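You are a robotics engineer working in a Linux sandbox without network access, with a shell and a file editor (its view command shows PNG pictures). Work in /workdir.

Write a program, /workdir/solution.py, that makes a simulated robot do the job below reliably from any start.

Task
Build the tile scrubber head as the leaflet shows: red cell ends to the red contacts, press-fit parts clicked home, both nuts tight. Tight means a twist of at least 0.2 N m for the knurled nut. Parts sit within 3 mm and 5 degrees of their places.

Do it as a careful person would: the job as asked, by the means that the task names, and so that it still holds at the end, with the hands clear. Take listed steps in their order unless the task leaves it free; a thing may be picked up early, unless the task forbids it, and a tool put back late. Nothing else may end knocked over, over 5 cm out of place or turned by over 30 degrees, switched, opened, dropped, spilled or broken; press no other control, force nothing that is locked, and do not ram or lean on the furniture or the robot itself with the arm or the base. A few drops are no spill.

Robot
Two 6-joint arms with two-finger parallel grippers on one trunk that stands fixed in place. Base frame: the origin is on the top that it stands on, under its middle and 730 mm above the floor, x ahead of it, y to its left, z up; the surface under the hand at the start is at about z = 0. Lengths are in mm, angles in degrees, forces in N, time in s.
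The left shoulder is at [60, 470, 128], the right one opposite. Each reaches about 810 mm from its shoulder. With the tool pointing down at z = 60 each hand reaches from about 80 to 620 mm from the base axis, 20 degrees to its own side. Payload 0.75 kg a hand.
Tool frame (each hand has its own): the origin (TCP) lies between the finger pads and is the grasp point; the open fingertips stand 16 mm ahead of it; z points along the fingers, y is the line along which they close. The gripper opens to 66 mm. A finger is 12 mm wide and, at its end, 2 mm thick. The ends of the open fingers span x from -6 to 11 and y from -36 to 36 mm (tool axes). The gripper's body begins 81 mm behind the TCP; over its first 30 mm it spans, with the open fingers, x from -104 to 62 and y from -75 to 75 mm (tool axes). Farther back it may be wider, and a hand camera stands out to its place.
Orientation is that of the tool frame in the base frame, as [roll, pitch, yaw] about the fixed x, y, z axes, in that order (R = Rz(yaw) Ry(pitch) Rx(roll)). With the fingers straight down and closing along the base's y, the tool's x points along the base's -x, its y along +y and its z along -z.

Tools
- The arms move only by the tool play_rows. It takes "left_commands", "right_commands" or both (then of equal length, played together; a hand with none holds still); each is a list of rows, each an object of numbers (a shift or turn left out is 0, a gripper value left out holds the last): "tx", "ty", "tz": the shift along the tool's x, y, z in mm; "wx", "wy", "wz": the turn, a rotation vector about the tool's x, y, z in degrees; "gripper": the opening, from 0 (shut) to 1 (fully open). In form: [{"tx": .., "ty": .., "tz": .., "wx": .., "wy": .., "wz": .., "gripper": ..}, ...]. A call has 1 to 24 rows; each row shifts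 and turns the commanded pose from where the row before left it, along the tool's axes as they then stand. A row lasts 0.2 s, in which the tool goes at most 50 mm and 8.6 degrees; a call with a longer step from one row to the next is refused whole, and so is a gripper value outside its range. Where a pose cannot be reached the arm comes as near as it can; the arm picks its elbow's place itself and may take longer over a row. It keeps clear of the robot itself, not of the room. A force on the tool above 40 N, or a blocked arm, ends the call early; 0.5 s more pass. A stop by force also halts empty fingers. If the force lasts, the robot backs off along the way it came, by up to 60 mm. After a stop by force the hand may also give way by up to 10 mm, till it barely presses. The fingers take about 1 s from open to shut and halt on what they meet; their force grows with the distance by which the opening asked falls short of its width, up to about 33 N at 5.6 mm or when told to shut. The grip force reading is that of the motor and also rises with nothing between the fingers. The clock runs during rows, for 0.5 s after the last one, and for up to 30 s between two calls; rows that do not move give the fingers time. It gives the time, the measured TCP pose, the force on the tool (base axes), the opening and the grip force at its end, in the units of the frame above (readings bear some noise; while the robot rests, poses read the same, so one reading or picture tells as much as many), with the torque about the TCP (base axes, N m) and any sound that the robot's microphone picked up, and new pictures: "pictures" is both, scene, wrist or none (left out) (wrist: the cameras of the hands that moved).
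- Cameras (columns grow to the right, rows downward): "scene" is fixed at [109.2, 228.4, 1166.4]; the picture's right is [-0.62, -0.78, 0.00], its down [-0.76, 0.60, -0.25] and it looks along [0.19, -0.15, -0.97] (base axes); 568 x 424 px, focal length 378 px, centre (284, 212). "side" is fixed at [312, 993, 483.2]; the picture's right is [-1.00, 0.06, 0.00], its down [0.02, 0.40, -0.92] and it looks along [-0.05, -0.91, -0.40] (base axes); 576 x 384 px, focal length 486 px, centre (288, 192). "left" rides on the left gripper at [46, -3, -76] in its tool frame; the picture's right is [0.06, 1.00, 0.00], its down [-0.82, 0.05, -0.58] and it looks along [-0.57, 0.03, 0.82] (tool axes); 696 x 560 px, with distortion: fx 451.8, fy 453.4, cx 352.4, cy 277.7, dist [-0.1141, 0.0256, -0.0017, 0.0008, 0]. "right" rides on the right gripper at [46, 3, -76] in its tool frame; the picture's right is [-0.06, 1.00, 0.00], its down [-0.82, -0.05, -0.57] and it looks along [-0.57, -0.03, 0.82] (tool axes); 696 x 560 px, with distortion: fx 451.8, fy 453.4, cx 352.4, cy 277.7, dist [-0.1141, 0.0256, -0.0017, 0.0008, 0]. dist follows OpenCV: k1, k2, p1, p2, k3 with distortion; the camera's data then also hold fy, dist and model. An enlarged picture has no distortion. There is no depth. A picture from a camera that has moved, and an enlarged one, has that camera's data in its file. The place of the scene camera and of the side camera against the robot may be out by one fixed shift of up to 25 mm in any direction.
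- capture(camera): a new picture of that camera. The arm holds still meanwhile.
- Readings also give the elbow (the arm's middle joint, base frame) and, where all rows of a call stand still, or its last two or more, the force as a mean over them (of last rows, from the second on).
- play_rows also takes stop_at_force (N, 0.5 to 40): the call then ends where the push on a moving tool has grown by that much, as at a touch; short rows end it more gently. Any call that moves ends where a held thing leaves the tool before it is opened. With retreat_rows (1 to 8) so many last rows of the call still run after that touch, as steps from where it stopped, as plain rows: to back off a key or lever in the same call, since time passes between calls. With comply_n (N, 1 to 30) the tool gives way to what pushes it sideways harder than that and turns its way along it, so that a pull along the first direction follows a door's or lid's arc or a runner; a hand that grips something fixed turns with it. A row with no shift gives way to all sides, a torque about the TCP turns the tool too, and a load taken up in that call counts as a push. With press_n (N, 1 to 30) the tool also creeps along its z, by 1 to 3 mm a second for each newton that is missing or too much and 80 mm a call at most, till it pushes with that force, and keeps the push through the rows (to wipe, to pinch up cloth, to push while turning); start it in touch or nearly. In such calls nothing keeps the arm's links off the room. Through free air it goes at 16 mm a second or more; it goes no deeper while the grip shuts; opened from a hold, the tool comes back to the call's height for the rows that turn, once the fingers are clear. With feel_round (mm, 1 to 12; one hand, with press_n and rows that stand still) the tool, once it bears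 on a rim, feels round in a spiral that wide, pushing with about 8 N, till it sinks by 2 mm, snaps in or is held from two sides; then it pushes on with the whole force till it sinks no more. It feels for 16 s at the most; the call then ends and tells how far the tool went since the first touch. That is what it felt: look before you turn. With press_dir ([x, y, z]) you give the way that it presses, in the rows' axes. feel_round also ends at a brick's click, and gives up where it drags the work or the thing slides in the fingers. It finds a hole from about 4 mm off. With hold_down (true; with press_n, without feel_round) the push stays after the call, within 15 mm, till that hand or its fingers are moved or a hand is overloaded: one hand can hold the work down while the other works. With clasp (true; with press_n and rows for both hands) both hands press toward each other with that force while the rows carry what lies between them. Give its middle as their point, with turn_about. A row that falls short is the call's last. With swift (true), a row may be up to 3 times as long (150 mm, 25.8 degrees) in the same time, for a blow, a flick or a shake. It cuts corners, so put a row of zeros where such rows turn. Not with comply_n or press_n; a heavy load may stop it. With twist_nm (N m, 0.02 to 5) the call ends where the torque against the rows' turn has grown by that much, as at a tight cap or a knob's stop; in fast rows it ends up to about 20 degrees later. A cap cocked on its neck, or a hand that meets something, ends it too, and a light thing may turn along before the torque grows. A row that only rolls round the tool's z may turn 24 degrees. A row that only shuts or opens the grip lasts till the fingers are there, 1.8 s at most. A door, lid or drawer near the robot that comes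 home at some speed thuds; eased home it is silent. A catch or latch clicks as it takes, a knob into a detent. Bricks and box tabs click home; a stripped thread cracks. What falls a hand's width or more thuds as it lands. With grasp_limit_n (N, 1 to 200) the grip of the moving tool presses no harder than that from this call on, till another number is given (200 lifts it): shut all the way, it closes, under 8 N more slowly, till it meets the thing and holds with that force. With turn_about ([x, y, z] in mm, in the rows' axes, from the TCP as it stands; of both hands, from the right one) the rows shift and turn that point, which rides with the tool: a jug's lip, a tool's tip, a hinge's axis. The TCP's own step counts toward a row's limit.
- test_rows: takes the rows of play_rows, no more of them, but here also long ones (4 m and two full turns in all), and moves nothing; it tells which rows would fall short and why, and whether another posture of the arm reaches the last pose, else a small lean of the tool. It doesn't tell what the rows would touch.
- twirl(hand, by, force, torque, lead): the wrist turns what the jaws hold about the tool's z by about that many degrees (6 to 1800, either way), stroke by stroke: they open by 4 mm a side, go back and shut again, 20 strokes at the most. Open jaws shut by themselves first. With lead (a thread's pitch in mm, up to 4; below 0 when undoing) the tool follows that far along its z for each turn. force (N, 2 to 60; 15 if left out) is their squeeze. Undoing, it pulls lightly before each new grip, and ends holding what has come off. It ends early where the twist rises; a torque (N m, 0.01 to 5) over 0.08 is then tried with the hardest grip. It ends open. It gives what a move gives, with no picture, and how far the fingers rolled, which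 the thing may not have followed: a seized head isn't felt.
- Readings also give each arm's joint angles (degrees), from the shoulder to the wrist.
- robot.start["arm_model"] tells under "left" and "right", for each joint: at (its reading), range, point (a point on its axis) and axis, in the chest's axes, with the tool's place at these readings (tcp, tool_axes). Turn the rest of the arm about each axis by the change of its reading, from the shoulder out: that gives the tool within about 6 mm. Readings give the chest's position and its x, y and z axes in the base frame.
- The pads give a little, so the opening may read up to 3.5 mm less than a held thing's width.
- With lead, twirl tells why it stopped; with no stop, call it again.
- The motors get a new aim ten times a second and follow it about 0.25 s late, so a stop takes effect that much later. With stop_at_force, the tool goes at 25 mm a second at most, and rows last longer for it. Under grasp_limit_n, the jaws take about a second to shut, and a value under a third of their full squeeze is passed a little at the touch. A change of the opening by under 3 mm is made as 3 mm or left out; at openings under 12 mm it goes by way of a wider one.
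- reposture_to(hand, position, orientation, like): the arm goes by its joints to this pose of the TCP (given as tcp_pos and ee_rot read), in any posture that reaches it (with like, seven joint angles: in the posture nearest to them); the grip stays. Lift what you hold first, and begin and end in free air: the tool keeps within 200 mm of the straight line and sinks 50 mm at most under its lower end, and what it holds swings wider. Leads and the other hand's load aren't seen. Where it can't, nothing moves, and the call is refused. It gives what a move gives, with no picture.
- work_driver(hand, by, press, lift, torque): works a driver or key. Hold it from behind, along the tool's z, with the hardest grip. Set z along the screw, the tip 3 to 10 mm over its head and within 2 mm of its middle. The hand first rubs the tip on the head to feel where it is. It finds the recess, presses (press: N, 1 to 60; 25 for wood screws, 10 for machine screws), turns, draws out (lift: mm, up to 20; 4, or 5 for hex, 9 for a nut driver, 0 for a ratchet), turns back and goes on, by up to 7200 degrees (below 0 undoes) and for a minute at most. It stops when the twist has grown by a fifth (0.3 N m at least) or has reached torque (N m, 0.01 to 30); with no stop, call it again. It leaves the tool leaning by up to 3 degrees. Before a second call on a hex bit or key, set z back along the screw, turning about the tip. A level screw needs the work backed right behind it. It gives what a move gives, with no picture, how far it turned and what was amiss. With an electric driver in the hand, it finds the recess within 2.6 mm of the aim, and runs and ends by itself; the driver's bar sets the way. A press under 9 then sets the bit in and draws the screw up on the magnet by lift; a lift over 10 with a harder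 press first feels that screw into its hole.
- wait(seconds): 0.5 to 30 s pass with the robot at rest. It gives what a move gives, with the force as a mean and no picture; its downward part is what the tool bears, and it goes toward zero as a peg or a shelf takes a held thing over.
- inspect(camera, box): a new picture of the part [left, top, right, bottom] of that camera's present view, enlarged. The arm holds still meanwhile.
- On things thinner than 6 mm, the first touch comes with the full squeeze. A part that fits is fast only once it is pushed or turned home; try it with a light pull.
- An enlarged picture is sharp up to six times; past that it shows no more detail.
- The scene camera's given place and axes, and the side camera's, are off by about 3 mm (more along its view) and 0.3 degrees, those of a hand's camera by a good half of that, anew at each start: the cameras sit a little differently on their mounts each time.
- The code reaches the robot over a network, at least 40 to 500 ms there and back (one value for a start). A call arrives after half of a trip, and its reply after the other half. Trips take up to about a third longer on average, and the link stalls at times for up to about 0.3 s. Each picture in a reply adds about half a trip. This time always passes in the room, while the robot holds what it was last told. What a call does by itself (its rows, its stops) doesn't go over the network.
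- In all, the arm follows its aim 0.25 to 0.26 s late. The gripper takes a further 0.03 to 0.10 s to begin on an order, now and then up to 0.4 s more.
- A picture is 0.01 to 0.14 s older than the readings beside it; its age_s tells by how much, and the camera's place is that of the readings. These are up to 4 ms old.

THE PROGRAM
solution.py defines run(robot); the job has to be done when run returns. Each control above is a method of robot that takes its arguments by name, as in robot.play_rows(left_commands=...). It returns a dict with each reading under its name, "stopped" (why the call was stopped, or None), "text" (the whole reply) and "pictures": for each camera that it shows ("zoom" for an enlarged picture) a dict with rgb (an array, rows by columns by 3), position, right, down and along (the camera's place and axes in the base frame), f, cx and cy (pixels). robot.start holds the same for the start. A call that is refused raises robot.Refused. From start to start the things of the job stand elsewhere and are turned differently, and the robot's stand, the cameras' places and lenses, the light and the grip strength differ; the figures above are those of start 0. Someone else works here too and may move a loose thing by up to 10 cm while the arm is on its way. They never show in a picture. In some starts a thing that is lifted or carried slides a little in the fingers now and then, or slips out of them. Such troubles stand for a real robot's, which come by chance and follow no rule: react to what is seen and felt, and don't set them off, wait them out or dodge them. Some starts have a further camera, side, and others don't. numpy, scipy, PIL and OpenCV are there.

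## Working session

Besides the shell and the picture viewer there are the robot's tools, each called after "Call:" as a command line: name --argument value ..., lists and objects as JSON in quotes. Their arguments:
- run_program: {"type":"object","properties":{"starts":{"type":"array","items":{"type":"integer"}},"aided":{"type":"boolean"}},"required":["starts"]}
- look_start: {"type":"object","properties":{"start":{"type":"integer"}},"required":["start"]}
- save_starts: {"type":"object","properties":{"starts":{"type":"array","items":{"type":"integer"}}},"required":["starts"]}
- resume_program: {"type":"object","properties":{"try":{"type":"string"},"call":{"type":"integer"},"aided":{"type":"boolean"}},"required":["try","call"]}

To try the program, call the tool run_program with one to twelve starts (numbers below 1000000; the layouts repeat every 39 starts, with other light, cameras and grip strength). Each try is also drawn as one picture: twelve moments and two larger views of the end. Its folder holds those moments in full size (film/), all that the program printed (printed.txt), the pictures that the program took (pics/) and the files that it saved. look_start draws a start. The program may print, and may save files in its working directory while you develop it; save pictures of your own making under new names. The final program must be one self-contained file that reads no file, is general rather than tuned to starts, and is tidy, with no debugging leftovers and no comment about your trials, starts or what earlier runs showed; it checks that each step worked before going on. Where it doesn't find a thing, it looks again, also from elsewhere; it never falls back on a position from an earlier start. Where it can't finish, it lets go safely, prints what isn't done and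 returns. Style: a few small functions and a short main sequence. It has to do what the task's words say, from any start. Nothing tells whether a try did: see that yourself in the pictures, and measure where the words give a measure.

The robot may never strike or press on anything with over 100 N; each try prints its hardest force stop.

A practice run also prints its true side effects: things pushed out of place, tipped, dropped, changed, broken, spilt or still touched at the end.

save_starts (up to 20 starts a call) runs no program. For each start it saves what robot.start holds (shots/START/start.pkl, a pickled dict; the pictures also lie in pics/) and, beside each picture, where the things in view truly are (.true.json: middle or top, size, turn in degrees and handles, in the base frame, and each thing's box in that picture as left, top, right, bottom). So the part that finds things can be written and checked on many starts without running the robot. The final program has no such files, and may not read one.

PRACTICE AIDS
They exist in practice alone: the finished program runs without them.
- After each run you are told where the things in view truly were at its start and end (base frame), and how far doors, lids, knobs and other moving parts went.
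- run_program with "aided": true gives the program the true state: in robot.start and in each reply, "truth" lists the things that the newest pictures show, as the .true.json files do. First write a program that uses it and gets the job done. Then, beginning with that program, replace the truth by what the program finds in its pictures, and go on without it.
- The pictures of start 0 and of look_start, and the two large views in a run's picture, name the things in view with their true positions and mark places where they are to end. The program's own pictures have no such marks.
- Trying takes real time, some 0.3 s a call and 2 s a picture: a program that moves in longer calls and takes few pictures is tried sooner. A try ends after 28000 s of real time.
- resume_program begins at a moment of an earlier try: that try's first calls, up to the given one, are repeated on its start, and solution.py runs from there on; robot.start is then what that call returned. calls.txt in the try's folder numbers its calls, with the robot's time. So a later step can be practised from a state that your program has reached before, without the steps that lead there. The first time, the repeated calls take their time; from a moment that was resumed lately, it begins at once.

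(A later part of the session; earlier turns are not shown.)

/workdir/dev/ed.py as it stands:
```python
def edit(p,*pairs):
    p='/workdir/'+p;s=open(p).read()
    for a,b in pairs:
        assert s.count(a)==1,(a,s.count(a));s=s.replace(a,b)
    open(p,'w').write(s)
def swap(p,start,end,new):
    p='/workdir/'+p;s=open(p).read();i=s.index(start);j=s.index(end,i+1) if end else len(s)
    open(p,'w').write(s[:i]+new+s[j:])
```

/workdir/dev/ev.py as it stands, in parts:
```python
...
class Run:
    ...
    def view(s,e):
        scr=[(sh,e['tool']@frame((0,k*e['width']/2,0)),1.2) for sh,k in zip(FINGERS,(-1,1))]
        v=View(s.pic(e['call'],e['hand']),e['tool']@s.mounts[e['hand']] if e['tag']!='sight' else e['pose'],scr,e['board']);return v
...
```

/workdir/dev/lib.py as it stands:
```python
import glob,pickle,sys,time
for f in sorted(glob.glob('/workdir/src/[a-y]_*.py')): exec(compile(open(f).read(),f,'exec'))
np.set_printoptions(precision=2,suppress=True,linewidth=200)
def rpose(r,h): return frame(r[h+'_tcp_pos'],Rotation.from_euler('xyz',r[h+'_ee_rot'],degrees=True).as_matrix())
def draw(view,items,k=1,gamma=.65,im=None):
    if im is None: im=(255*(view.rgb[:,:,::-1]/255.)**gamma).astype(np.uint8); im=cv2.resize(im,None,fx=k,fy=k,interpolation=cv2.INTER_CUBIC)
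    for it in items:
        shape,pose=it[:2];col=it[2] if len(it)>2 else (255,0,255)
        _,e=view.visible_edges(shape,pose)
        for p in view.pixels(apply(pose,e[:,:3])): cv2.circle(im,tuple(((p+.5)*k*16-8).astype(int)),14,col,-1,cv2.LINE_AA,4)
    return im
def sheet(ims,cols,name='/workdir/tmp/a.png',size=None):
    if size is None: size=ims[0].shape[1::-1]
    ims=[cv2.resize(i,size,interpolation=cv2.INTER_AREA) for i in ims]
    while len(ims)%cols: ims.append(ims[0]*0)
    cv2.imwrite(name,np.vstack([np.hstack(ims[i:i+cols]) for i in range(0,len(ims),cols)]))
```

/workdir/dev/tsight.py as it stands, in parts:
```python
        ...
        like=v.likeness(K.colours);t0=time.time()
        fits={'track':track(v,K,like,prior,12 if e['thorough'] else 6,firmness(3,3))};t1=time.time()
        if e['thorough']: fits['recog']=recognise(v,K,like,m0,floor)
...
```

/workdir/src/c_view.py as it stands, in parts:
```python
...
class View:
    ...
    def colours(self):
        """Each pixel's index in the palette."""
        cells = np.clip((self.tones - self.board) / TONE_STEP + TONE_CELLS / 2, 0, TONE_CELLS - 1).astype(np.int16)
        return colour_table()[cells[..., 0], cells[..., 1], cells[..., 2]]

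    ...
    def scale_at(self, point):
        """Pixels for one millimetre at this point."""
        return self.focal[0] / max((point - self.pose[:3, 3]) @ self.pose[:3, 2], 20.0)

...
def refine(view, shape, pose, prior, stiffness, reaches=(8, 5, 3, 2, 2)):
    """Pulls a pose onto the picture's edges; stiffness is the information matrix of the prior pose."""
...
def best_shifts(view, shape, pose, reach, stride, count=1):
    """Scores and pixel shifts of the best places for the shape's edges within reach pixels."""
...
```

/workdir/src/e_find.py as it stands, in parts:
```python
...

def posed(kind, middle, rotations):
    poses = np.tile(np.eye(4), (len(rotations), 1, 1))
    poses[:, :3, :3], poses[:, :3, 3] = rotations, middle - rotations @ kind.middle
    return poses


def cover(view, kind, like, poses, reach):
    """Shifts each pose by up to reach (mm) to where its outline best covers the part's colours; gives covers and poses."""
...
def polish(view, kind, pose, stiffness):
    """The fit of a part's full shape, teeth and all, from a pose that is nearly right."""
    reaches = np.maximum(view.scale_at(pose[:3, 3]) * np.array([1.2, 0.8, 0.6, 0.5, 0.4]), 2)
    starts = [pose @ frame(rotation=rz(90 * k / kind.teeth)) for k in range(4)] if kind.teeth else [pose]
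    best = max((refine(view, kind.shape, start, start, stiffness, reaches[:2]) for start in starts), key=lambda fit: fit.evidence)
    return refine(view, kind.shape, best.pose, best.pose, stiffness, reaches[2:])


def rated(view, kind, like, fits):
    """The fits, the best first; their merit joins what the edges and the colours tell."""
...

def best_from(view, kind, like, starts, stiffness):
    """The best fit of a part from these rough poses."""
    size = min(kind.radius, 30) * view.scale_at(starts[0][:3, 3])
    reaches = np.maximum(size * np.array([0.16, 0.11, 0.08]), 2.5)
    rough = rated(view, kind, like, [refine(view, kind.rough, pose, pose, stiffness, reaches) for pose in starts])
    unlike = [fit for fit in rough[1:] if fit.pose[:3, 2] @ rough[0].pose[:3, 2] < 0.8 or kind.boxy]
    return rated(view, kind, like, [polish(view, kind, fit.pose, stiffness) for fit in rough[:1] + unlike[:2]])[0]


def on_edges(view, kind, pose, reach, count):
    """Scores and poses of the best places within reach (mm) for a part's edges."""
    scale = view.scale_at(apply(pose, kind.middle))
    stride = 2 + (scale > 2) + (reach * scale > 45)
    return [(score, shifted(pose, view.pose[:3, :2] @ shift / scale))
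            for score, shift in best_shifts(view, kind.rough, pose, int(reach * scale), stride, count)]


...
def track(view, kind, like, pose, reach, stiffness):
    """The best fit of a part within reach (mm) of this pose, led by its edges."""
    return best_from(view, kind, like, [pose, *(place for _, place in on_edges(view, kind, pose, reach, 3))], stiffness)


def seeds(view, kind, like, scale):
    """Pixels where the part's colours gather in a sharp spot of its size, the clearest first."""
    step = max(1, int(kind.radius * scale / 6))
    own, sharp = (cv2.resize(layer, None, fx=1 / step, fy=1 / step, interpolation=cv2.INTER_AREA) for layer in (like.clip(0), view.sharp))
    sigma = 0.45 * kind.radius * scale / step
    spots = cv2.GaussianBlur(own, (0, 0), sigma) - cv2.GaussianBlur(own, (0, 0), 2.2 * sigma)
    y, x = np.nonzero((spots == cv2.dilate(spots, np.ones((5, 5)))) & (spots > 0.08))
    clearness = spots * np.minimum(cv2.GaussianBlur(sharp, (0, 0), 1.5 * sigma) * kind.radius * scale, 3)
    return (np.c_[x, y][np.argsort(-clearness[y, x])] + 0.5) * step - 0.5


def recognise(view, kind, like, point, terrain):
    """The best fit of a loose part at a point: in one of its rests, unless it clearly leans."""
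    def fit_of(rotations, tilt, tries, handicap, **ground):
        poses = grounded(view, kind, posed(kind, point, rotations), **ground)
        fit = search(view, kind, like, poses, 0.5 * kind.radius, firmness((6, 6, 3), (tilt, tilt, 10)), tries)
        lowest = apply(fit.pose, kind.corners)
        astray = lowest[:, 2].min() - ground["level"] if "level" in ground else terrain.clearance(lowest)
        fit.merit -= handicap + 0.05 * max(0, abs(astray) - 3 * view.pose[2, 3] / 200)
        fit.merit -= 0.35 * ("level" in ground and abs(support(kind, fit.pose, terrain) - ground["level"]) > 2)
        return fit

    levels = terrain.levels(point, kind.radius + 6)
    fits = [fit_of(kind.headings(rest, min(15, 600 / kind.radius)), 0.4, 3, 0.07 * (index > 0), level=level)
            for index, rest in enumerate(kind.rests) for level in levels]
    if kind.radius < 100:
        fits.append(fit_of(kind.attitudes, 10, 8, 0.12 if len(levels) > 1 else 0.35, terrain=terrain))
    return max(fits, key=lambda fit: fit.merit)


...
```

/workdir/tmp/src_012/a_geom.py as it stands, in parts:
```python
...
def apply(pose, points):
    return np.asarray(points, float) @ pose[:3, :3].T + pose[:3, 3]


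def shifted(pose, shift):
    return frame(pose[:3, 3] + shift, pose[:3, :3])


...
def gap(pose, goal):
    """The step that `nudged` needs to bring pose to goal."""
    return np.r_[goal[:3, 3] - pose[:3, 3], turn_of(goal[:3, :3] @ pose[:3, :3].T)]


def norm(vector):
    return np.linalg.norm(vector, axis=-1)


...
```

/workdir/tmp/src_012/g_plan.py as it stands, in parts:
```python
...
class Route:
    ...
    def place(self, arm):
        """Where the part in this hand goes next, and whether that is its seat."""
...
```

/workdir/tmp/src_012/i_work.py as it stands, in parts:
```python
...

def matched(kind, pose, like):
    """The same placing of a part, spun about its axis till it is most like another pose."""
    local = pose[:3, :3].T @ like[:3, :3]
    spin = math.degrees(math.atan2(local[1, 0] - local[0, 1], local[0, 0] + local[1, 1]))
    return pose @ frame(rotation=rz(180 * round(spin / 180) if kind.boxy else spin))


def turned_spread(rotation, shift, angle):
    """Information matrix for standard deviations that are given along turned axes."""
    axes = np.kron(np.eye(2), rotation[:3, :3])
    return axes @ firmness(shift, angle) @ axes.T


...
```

```bash
cd /workdir; python3 - <<'E'
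exec(open('/workdir/dev/ed.py').read())
swap('src/e_find.py','    rough = rated(view, kind, like, [refine','def on_edges(','''    unlike = []
    for fit in rated(view, kind, like, [refine(view, kind.rough, pose, pose, stiffness, reaches) for pose in starts]):
        if all(norm(gap(other, matched(kind, fit.pose, other)) / (2, 2, 4, 8, 8, 8)) > 1 for other in unlike):
            unlike.append(fit.pose)
    return rated(view, kind, like, [polish(view, kind, pose, stiffness) for pose in unlike[:5]])[0]


''')
s=open('src/i_work.py').read();i=s.index('def matched(');j=s.index('def turned_spread(');m=s[i:j];open('src/i_work.py','w').write(s[:i]+s[j:])
edit('src/e_find.py',('def posed(',m+'def posed('),("kind.attitudes, 10, 8,","kind.attitudes, 10, 14,"),("0.4, 3, 0.07","0.4, 4, 0.07"))
E
(OMP_NUM_THREADS=1 python3 dev/tsight.py 012:0 012:1 012:2 012:3 012:6 > tmp/o1.txt 2>&1 &  OMP_NUM_THREADS=1 python3 dev/tsight.py 012:7 012:8 012:9 012:13 > tmp/o2.txt 2>&1; wait); cat tmp/o1.txt tmp/o2.txt | cut -c1-120
```

```text
012:2    74 er gear T   | track m0.84 s0.25 c0.70 d 2 t  3 | recog m0.48 s0.07 c0.85 d16 t180 true 39 0.1 0.9
012:2    75 er gear T   | track m0.79 s0.21 c0.66 d10 t151 | recog m2.09 s0.59 c0.75 d 3 t 38 true 39 0.1 0.9
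012:2    77 er gear T   | track m0.86 s0.19 c0.83 d 8 t147 | recog m0.86 s0.21 c0.85 d 8 t161 true 39 0.1 0.8
012:2    79 er gear T   | track m1.00 s0.28 c0.67 d 8 t170 | recog m2.05 s0.61 c0.73 d 3 t 38 true 39 0.1 0.8
012:3    43 fuse    T   | track m1.02 s0.55 c0.25 d16 t  2 | recog m1.57 s0.66 c0.46 d 3 t 90 true 90 0.0 0.7
012:3    46 fuse    T   | track m1.58 s0.67 c0.41 d 6 t 90 | recog m1.27 s0.65 c0.40 d 6 t 90 true 90 0.0 0.8
012:6    24 fuse    T   | track m1.64 s0.74 c0.44 d 7 t 89 | recog m1.34 s0.68 c0.46 d 6 t 90 true 90 0.0 0.7
012:7    25 ve gear TX  | track m-0.37 s0.04 c-0.14 d58 t  1 | recog m-0.57 s0.11 c0.07 d53 t114 true 0 0.1 0.9
012:7    51 ve gear T   | track m1.46 s0.60 c0.34 d 3 t 34 | recog m1.20 s0.57 c0.34 d 4 t 31 true 34 0.1 1.0
012:9    26 motor   T   | track m0.50 s0.27 c0.27 d11 t169 | recog m1.40 s0.62 c0.34 d 4 t 90 true 90 0.1 0.7
012:9    27 motor   TX  | track m1.18 s0.51 c0.29 d 1 t 91 | recog m0.57 s0.35 c0.31 d 7 t144 true 90 0.1 0.8
012:9    52 motor   T   | track m0.72 s0.31 c0.36 d99 t 95 | recog m0.73 s0.26 c0.61 d99 t108 true 90 0.1 1.0
012:13   63 motor   TX  | track m1.02 s0.47 c0.21 d 2 t 90 | recog m0.95 s0.47 c0.21 d 2 t 90 true 90 0.1 0.8
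```

```bash
cd /workdir; python3 - <<'E'
exec(open('/workdir/dev/ed.py').read())
swap('src/e_find.py','def best_from(','def seeds(','''def track(view, kind, like, poses, reach, stiffness, tries=3):
    """The best fit of a part within reach (mm) of one of these poses, led by its edges."""
    scale = view.scale_at(apply(poses[0], kind.middle))
    stride, count = 2 + (scale > 2) + (reach * scale > 45), math.ceil(tries / len(poses))
    places = [(score, shifted(pose, view.pose[:3, :2] @ shift / scale))
              for pose in poses for score, shift in best_shifts(view, kind.rough, pose, int(reach * scale), stride, count)]
    starts = [poses[0], *(pose for _, pose in sorted(places, key=lambda place: -place[0])[:tries])]
    reaches, unlike = np.maximum(min(kind.radius, 30) * scale * np.array([0.16, 0.11, 0.08]), 2.5), []
    for fit in rated(view, kind, like, [refine(view, kind.rough, pose, pose, stiffness, reaches) for pose in starts]):
        if all(norm(gap(other, matched(kind, fit.pose, other)) / (2, 2, 4, 8, 8, 8)) > 1 for other in unlike):
            unlike.append(fit.pose)
    return rated(view, kind, like, [polish(view, kind, pose, stiffness) for pose in unlike[:5]])[0]


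def search(view, kind, like, poses, reach, stiffness, tries):
    """The best fit of a part within reach (mm) of one of these poses, led first by its colours."""
    covers, poses = cover(view, kind, like, poses, reach)
    return track(view, kind, like, poses[np.argsort(-covers)[:8 * tries]], 2 + 0.12 * kind.radius, stiffness, tries)


''')
edit('src/e_find.py',("def recognise(view, kind, like, point, terrain):","def recognise(view, kind, like, point, terrain, method=search):"),("fit = search(view, kind, like, poses, 0.5","fit = method(view, kind, like, poses, 0.5"))
edit('dev/tsight.py',("like,prior,12","like,prior[None],12"),("        out=''","        if fits['recog'].score<.45: fits['edges']=recognise(v,K,like,m0,floor,track)\n        out=''"))
E
(OMP_NUM_THREADS=1 python3 dev/tsight.py 012:0 012:1 012:2 012:3 012:6 > tmp/o1.txt 2>&1 &  OMP_NUM_THREADS=1 python3 dev/tsight.py 012:7 012:8 012:9 012:13 > tmp/o2.txt 2>&1; wait); cat tmp/o1.txt tmp/o2.txt | cut -c1-160
```

```text
012:2    74 er gear T   | track m0.85 s0.25 c0.70 d 2 t  3 | recog m0.46 s0.07 c0.86 d15 t180 | edges m1.74 s0.61 c0.51 d 1 t 37 true 39 0.1 3.0
012:2    75 er gear T   | track m0.81 s0.21 c0.66 d 9 t152 | recog m2.09 s0.59 c0.75 d 3 t 38 true 39 0.1 0.9
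012:2    77 er gear T   | track m0.86 s0.19 c0.83 d 8 t147 | recog m0.85 s0.21 c0.90 d13 t139 | edges m2.01 s0.57 c0.72 d 3 t 38 true 39 0.1 2.8
012:2    79 er gear T   | track m0.99 s0.27 c0.67 d 8 t170 | recog m2.05 s0.61 c0.73 d 3 t 38 true 39 0.1 0.9
012:3    43 fuse    T   | track m1.03 s0.55 c0.25 d16 t  2 | recog m1.57 s0.66 c0.46 d 3 t 90 true 90 0.0 0.7
012:3    46 fuse    T   | track m1.58 s0.67 c0.41 d 6 t 90 | recog m1.30 s0.66 c0.41 d 6 t 90 true 90 0.0 0.8
012:6    24 fuse    T   | track m1.64 s0.74 c0.44 d 7 t 89 | recog m1.38 s0.71 c0.45 d 6 t 90 true 90 0.0 0.7
012:7    25 ve gear TX  | track m-0.38 s0.04 c-0.15 d58 t  1 | recog m-0.60 s0.11 c0.07 d53 t114 | edges m-0.42 s0.10 c-0.23 d75 t114 true 0 0.1 3.2
012:7    51 ve gear T   | track m1.46 s0.60 c0.34 d 3 t 34 | recog m1.21 s0.57 c0.35 d 4 t 31 true 34 0.1 1.2
012:9    26 motor   T   | track m0.48 s0.26 c0.27 d10 t169 | recog m1.40 s0.62 c0.34 d 4 t 90 true 90 0.1 0.8
012:9    27 motor   TX  | track m1.18 s0.51 c0.29 d 1 t 91 | recog m0.54 s0.35 c0.30 d 8 t144 | edges m1.10 s0.51 c0.29 d 1 t 90 true 90 0.1 3.0
012:9    52 motor   T   | track m0.72 s0.31 c0.35 d99 t 95 | recog m0.74 s0.26 c0.61 d99 t108 | edges m0.85 s0.27 c0.63 d99 t 90 true 90 0.1 4.0
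012:13   63 motor   TX  | track m1.02 s0.47 c0.21 d 2 t 90 | recog m0.95 s0.47 c0.21 d 2 t 90 true 90 0.1 0.8
```

```bash
cd /workdir; grep -h STOPPED runs/012_start*/trace.txt runs/011_start*/trace.txt | cut -c12-260 | sed 's/row [0-9]*//' | sort | uniq -c | sort -rn | head -8; cat dev/fake.py | head -60
```

```text
      7  STOPPED the jaws are shut, and hold nothing
      5  STOPPED stopped in  (left hand): the torque grew by the amount asked; the commanded pose is now the measured one
      4  STOPPED stopped in  (right hand): the held thing left the tool; the commanded pose is now the measured one
      3  STOPPED stopped in  (right hand): the torque grew by the amount asked; the commanded pose is now the measured one
      2  STOPPED stopped in  (right hand): the force on the tool passed its limit at 40 N (the readings are from after the stop); the commanded pose is now the measured one
      2  STOPPED stopped in  (left hand): the force on the tool passed its limit at 40 N (the readings are from after the stop); the commanded pose is now the measured one
      2  STOPPED stopped in  (left hand): the arm was blocked (hand on something outside); the commanded pose is now the measured one
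      1  STOPPED the grip shut on nothing
exec(open('/workdir/dev/lib.py').read());exec(open('/workdir/src/z_main.py').read())
class Fake:
    def __init__(s,start):
        s.start=start;s.T={h:rpose(start,h) for h in SIDE};s.w={h:66. for h in SIDE};s.t=0;s.n=0;s.catch=10;s.worst=99
    def reply(s):
        r=dict(stopped=None,text='twist',heard='snap',pictures={h:None for h in SIDE},time=s.t);s.n+=1;s.t+=.8
        for h in SIDE:
            r[h+'_tcp_pos']=s.T[h][:3,3];r[h+'_ee_rot']=Rotation.from_matrix(s.T[h][:3,:3]).as_euler('xyz',degrees=True);r[h+'_gripper_width']=s.w[h]
            r[h+'_contact_force']=r[h+'_mean force']=r[h+'_moment']=[0,0,0]
        return r
    def play_rows(s,**k):
        for h in SIDE:
            assert len(k.get(h+'_commands',[]))<=24
            for r in k.get(h+'_commands',[]):
                t=np.array([r.get(a,0) for a in ('tx','ty','tz')]);w=np.array([r.get(a,0) for a in ('wx','wy','wz')])
                assert norm(t)<=50 and norm(w)<=(8.6 if norm(t) or norm(w[:2]) else 24)
                s.T[h]=s.T[h]@frame(t,turn(w));s.t+=.2
                if 'gripper' in r: s.w[h]=66*r['gripper'] or s.catch
                q=inverse(h,s.T[h]);e=forward(h,q)
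                if norm(gap(e[0],s.T[h]))>.01 or (q<LOWEST-8).any() or (q>HIGHEST+6).any(): print('   RANGE',h,q)
                if e[1][2][1]-B.origin[1]<-560 if B.origin is not None else 0: print('   ELBOW',e[1][2])
        return s.reply()
    def reposture_to(s,hand,position,orientation,like): s.T[hand]=frame(position,Rotation.from_euler('xyz',orientation,degrees=True).as_matrix());return s.reply()
    def twirl(s,**k): return s.reply()
LAGS=LAGS*0;SPRING=SPRING*1e3
KINDS={k.name:k for g in KIN for k in g}
def survey(b):
    d=pickle.load(open(f'/workdir/tmp/survey{S}.pkl','rb'));b.origin=d[-1]
    for a in b.arms: a.origin=b.origin
    if not b.seats: b.loose=[Part(KINDS[n],p) for n,p in d[:-1]];b.seats=leaflet_steps([-1,-1])
class V:
    screens=[]
    def tone_at(s,p): return 0
Bench.survey=survey;Bench.hand_view=lambda b,a:(a.picture(),V())[1];Bench.register=lambda b,a,v:True
Bench.sight=lambda b,a,p,thorough:(a.picture(),True)[1];Bench.spot_parts=lambda *a:None
def check_hold(arm,view,doubt,screens=()): return Fit(arm.tool()@arm.hold,1)
def seated_pose(b,a,seat,pose): return Fit(seat.pose,1)
_ap=approach
def approach(b,p,r):
    a,t,w=_ap(b,p,r);b.robot.catch=w-1
    h=inv(p.pose)@t
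    print('  pick %s tilt %.0f at %s: %s w%.0f tooltilt %.0f inhand %.0f q'%(p.kind.name,tilt_of(p.pose),p.middle.round(),a.hand,w,180-tilt_of(t),180-tilt_of(h)),a.solve(t).round(),'cost %.1f'%r.pick(p.pose)[0]);return a,t,w
_pl=Route.place
def place(r,a):
    p,f=_pl(r,a);t=p@inv(a.hold);print('     ->','seat' if f else 'stage tilt %.0f'%tilt_of(p),'tooltilt %.0f'%(180-tilt_of(t)),a.solve(t).round(),'t=%.0f cpu %.0f'%(a.robot.t,time.process_time()-T0));return p,f
Route.place=place
for S in map(int,sys.argv[1:]):
    print('START',S);T0=time.process_time()
    L=pickle.load(open(f'/workdir/runs/010_start{S}/log.pkl','rb'));R=Fake(L['start']);B=Bench(R)
    for a in B.arms: a.reposture(PARK)
    B.survey()
    for a in B.arms: B.calibrate(a)
    for seat in B.seats:
        try: fit_part(B,seat)
        except Setback as e:
            print('  SETBACK',seat.kind.name,e)
            for a in B.arms: a.load=None
    print(' end t=%.0f calls %d cpu %.0f'%(R.t,R.n,time.process_time()-T0))
```

```bash
cd /workdir && wc -l src/*.py dev/*.py && cat src/d_parts.py
```

```text
   121 src/a_geom.py
   140 src/b_shape.py
   211 src/c_view.py
   161 src/d_parts.py
   186 src/e_find.py
   305 src/f_arm.py
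   131 src/g_plan.py
   270 src/h_bench.py
   238 src/i_work.py
    37 src/z_main.py
    33 dev/base0.py
    57 dev/base1.py
    12 dev/build.py
    38 dev/colours.py
     8 dev/ed.py
    36 dev/ev.py
    55 dev/exp1.py
    56 dev/exp2.py
    37 dev/exp3.py
    12 dev/exp4.py
    58 dev/fake.py
    37 dev/fitlib.py
    85 dev/hooks.py
    38 dev/housing.py
    16 dev/lib.py
    87 dev/parts.py
    20 dev/tsight.py
    21 dev/tsurvey.py
  2506 total
# ---------------------------------------------------------------- the parts, in the housing's frame
# The world's origin is the middle of the housing's underside, on the board's top.

TABLE, DECK = -17.0, 27.2
RIM, BOSS = DECK + 31.45, DECK + 15.1
SOLE, SHAFT_TOP = RIM + 0.4, BOSS + 50
IDLER_PINS, DRIVE_PINS, STUDS = [(0, 18), (0, -18)], [(0, 60), (0, -60)], [(-56, 0), (56, 0)]
CRADLES, WELL, FUSE_SOCKET, MODULE_SOCKET = [(-43, 55), (-43, -55)], (26.9, 18), (44, 78.05), (44, -55)


def box(*spans):
    return list(itertools.product(*spans))


def housing_shape():
    shape, inside = Shape(2.5), rectangle((137.8, 231.9))
    shape.outline(inside, RIM).outline(inside, DECK).ring(14.1, DECK, WELL)
    shape.solid(box((-69, 69), (-116, 116), (0, DECK))).solid(np.vstack([circle(13, x, (29.5, 0), 12)[:, ::-1] for x in (73, 107.5)]))
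    for k in (-1, 1):
        shape.line([k * 72.8, -110, RIM], [k * 72.8, 110, RIM]).line([-64, k * 119.8, RIM], [64, k * 119.8, RIM])
        shape.solid(box((k * 68.9, k * 72.8), (-119.8, 119.8), (0, RIM)))
        shape.solid(box((-72.8, 72.8), (k * 115.95, k * 119.8), (0, RIM)))
    for at in IDLER_PINS + DRIVE_PINS:
        shape.turned([(6.26, DECK, 1), (6.26, BOSS, 1), (2.88, BOSS, 1), (2.88, BOSS + 11.8, 0), (1.84, BOSS + 13, 1)], at)
    for at in STUDS:
        shape.turned([(6.95, DECK, 1), (6.95, RIM + 0.4, 1), (3.1, RIM + 0.4, 1), (3.1, RIM + 16.1, 0), (2, RIM + 17.3, 1)], at)
    for x, y in CRADLES:
        shape.block((10.55, 50.9), DECK, DECK + 2.4, (x, y), foot=0)
        for k in (-1, 1):
            shape.block((15.6, 3.75), DECK, DECK + 16.6, (x, y + k * 35.2))
            for across in (-10.9, 10.9):
                shape.block((2.7, 5.5), DECK, DECK + 12.95, (x + across, y + k * 24))
    for at, outer, inner in ((FUSE_SOCKET, (17.75, 23.7), (10.4, 16.75)), (MODULE_SOCKET, (25.7, 37.7), (18.45, 30.8))):
        shape.block(outer, DECK, DECK + 9.25, at).outline(rectangle(inner, at), DECK + 9.25)
    return shape


def plug_shape(body, foot):
    sole = rectangle(np.subtract(foot, 3.6))
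    shape = Shape(1.0).block(body, 10, 26).block(foot, 1.8, 9.99).outline(sole, 0, 0.5)
    return shape.solid(np.vstack([np.c_[sole, np.zeros(4)], np.c_[rectangle(foot), np.full(4, 1.8)]]))


def gear_shapes(teeth, root, tip, z0, z1, hub, bore=0.0, mouth=0.0):
    """The shape with its teeth, a rough one with a smooth rim, and one with only the edges that stay as it spins."""
    middle = (root + tip) / 2
    rough = Shape(1.5).turned([(middle, z0, 1), (middle, z1, 1)])
    shapes = Shape(1.0).gear(teeth, root, tip, z0, z1), rough, Shape(1.5).solid(rough.solids[0])
    for shape in shapes:
        shape.turned(hub)
        if bore:
            shape.ring(bore, max(z1, hub[-1][1]) + 0.01).ring(mouth, -0.01)
    return shapes


def ring_shape():
    shape = Shape(2.5).ring(54.4, 0).ring(54.4, 8.5, weight=0.5).ring(20.55, 8.51).ring(20.55, 0)
    shape.ring(31.9, 29, weight=0.4).ring(53.9, 29, weight=0.4)
    return shape.hoop(20.55, 54.4, 0, 8.5).hoop(32.2, 53.6, 8.5, 28.8)


def plate_shape():
    shape = Shape(2.5).block((146, 240), 0, 4, foot=0.3).block((26.4, 5.9), 4, 23, foot=0.7)
    for at in DRIVE_PINS:
        shape.turned([(11.9, 4, 0.5), (11.9, 6.6, 1)], at).ring(7.15, 6.61, at)
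    for at in STUDS:
        shape.ring(4.1, 4.01, at)
    return shape


def attitudes(most_tilt, step, spins):
    """Rotations that cover all directions of an axis up to a tilt, with these spins about the axis."""
    found = []
    for tilt in np.arange(0, most_tilt + 1, step):
        count = max(1, round(360 / step * math.sin(math.radians(tilt))))
        found += [rz(360 * k / count) @ ry(tilt) @ rz(spin) for k in range(count) for spin in spins]
    return np.array(found)


# A stretch, from low to high along the z of its pose in the part, that fingers can hold from both sides of its y.
Handle = collections.namedtuple("Handle", "width low high cost pose", defaults=(0, np.eye(4)))
CROSSWISE, ENDWISE = frame(rotation=rz(90)), frame(13 * UP, rx(90) @ ry(90))


class Kind:
    """A sort of part. Its rests are the (tilt, spin) in which it can lie on a flat top, the likeliest first."""

    def __init__(self, name, shapes, colours, handles, rests, teeth=0, boxy=False):
        self.name, self.colours, self.handles, self.teeth, self.boxy = name, colours, handles, teeth, boxy
        self.shape, self.rough, self.core = shapes if teeth else [shapes] * 3
        points = np.vstack([self.shape.edges[:, :3], *self.shape.solids])
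        self.corners = points[ConvexHull(points, qhull_options="C-0.05").vertices]
        self.middle = np.array([0, 0, points[:, 2].max() / 2])
        self.radius = norm(points - self.middle).max()
        self.skin = np.vstack([self.corners, self.rough.edges[::2, :3]])
        self.spins = np.array([frame(rotation=rz(spin)) for spin in range(0, 360, 180 if boxy else 15)])
        self.rests = [ry(tilt) @ rz(spin) for tilt, spin in rests]
        self.attitudes = attitudes(135 if rests[0] == LIES else 180 if len(rests) > 1 else 45, 22.5 if boxy else 15, np.arange(8) * 22.5 if boxy else [0])

    def headings(self, rest, step):
        """All the ways, step degrees apart, in which the part can point while it lies in this rest."""
        span = 360 if abs(rest[2, 2]) < 0.99 else 180 if self.boxy else 1
        return np.array([rz(yaw) @ rest for yaw in np.arange(0, span, step)])


STANDS, LIES, HEADS = (0, 0), (90, 0), (180, 0)
HOUSING = housing_shape()
FUSE = Kind("fuse", plug_shape((19.8, 13.8), (15.8, 9.5)), dict(yellow=1),
            [Handle(14, 10, 26), Handle(20, 10, 26, 0.8, CROSSWISE), Handle(26, -6, 6, 2, ENDWISE)], [STANDS, (90, 90), LIES, HEADS], boxy=True)
MODULE = Kind("control module", plug_shape((33.8, 21.8), (29.7, 17.6)), dict(green=1),
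              [Handle(22, 10, 26), Handle(34, 10, 26, 0.8, CROSSWISE), Handle(26, -6, 6, 2, ENDWISE)], [STANDS, (90, 90), LIES, HEADS], boxy=True)
MOTOR = Kind("motor", Shape(1.0).turned([(11.9, 0, 0.5), (14, 2, 0.5), (14, 31.1, 1), (13.7, 31.1, 0), (13.7, 32.9, 0.5),
                                         (13.4, 33.9, 0.5), (2, 33.9, 0.5), (2, 45, 1)]),
             dict(dark=1, grey=1, white=1, table=0, board=-0.7, teal=-0.5), [Handle(28, 2, 32)], [STANDS, LIES])
CELL = Kind("cell", Shape(1.0).turned([(8.15, 0, 0.5), (9, 1, 0.5), (9, 52.9, 1), (9, 64.4, 0.5), (8.15, 65.4, 0.5)]),
            dict(blue=1, red=1), [Handle(18, 26, 39)], [LIES])
IDLER = Kind("idler gear", gear_shapes(24, 17.1, 19.3, 0, 7.2, [(8.05, 7.2, 0.5), (8.05, 14.9, 1)], 3.28, 4.24), dict(white=1, grey=0.6, dark=0.3),
             [Handle(16, 7.2, 14.9), Handle(35, 0, 7.2, 0.8)], [STANDS, LIES, HEADS], teeth=24)
PINION = Kind("pinion", gear_shapes(12, 8.15, 9.95, 0, 8.3, [(6.45, 8.3, 0.5), (6.45, 16.1, 1)], 2.3, 3), dict(yellow=1),
              [Handle(16.6, 0, 8.3), Handle(12.9, 8.3, 16.1, 2)], [STANDS, LIES, HEADS], teeth=12)
DRIVE = Kind("drive gear", gear_shapes(32, 23.25, 25.33, 0, 7, [(6.17, 7, 0.5), (6.17, 48.1, 0.7), (4.3, 50.1, 0.7)]), dict(orange=1),
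             [Handle(12.3, 7, 48)], [STANDS, (114, 0)], teeth=32)
PLATE = Kind("sole plate", plate_shape(), dict(grey=1), [Handle(6, 4, 23)], [STANDS], boxy=True)
BUSHES = Shape().turned([(14, 0, 0), (14, 7, 0)], DRIVE_PINS[0]).turned([(14, 0, 0), (14, 7, 0)], DRIVE_PINS[1])
BUSHES.solid(box((-15, 15), (-5, 5), (0, 24)))
NUT = Kind("knurled nut", gear_shapes(20, 12.7, 13.45, 4.1, 14.1, [(7.6, 0, 1), (7.6, 4.1, 0.5)], 3.3, 4.4), dict(yellow=1),
           [Handle(25.8, 4.1, 14)], [STANDS, LIES, HEADS], teeth=20)
DISC = Kind("driving disc", Shape(2.5).turned([(54.3, 0, 0.5), (54.3, 5, 1), (19.6, 5, 0.7), (19.6, 16, 1)]).ring(6.75, 16.01),
            dict(dark=1), [Handle(39.5, 5, 16)], [STANDS])
RING = Kind("brush ring", ring_shape(), dict(white=1, yellow=1, grey=1, dark=0), [Handle(22, 8.5, 29, 0, frame((0, y, 0))) for y in (-42.9, 42.9)], [STANDS])
LOCK = Kind("brush lock", Shape(1.5).turned([(26, 0, 1), (26, 1.8, 1), (10.5, 1.8, 0.5), (10.5, 14.2, 0.5), (9.25, 16, 0.5)]),
            dict(red=1), [Handle(21, 1.8, 14.2)], [STANDS, HEADS])


class Seat:
    """A part's pose in the assembly, how far it slides in from the mouth, whether it is a press fit, and what is in it."""

    def __init__(self, kind, pose, depth, clicks):
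        self.kind, self.pose, self.depth, self.clicks = kind, pose, depth, clicks
        self.part, self.tried, self.done = None, False, False


def seats_of(kind, places, z, mouth, clicks=False, rotation=np.eye(3)):
    return [Seat(kind, frame((*place, z), rotation), mouth - z, clicks) for place in places]


def leaflet_steps(red_ends):
    """All seats in the leaflet's order; red_ends tells for each cell holder on which side (y) its red contact is."""
    cells = [Seat(CELL, frame((x, y - 32.7 * end, DECK + 11.6), rx(-90 * end)), 14.2, True) for (x, y), end in zip(CRADLES, red_ends)]
    return [*seats_of(FUSE, [FUSE_SOCKET], DECK, DECK + 9.25, True, rz(90)),
            *seats_of(MODULE, [MODULE_SOCKET], DECK, DECK + 9.25, True, rz(90)),
            *seats_of(MOTOR, [WELL], DECK - 20, DECK),
            *cells,
            *seats_of(IDLER, IDLER_PINS, BOSS, BOSS + 13),
            *seats_of(PINION, [WELL], BOSS, DECK + 25, True),
            *seats_of(DRIVE, DRIVE_PINS, BOSS, BOSS + 13),
            *seats_of(PLATE, [(0, 0)], SOLE, SHAFT_TOP),
            *seats_of(NUT, STUDS, SOLE + 4.2, RIM + 17.3),
            *seats_of(DISC, DRIVE_PINS, SOLE + 6.6, SHAFT_TOP),
            *seats_of(RING, DRIVE_PINS, SOLE + 11.6, SOLE + 22.6),
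            *seats_of(LOCK, DRIVE_PINS, SOLE + 22.6, SHAFT_TOP, True)]
```

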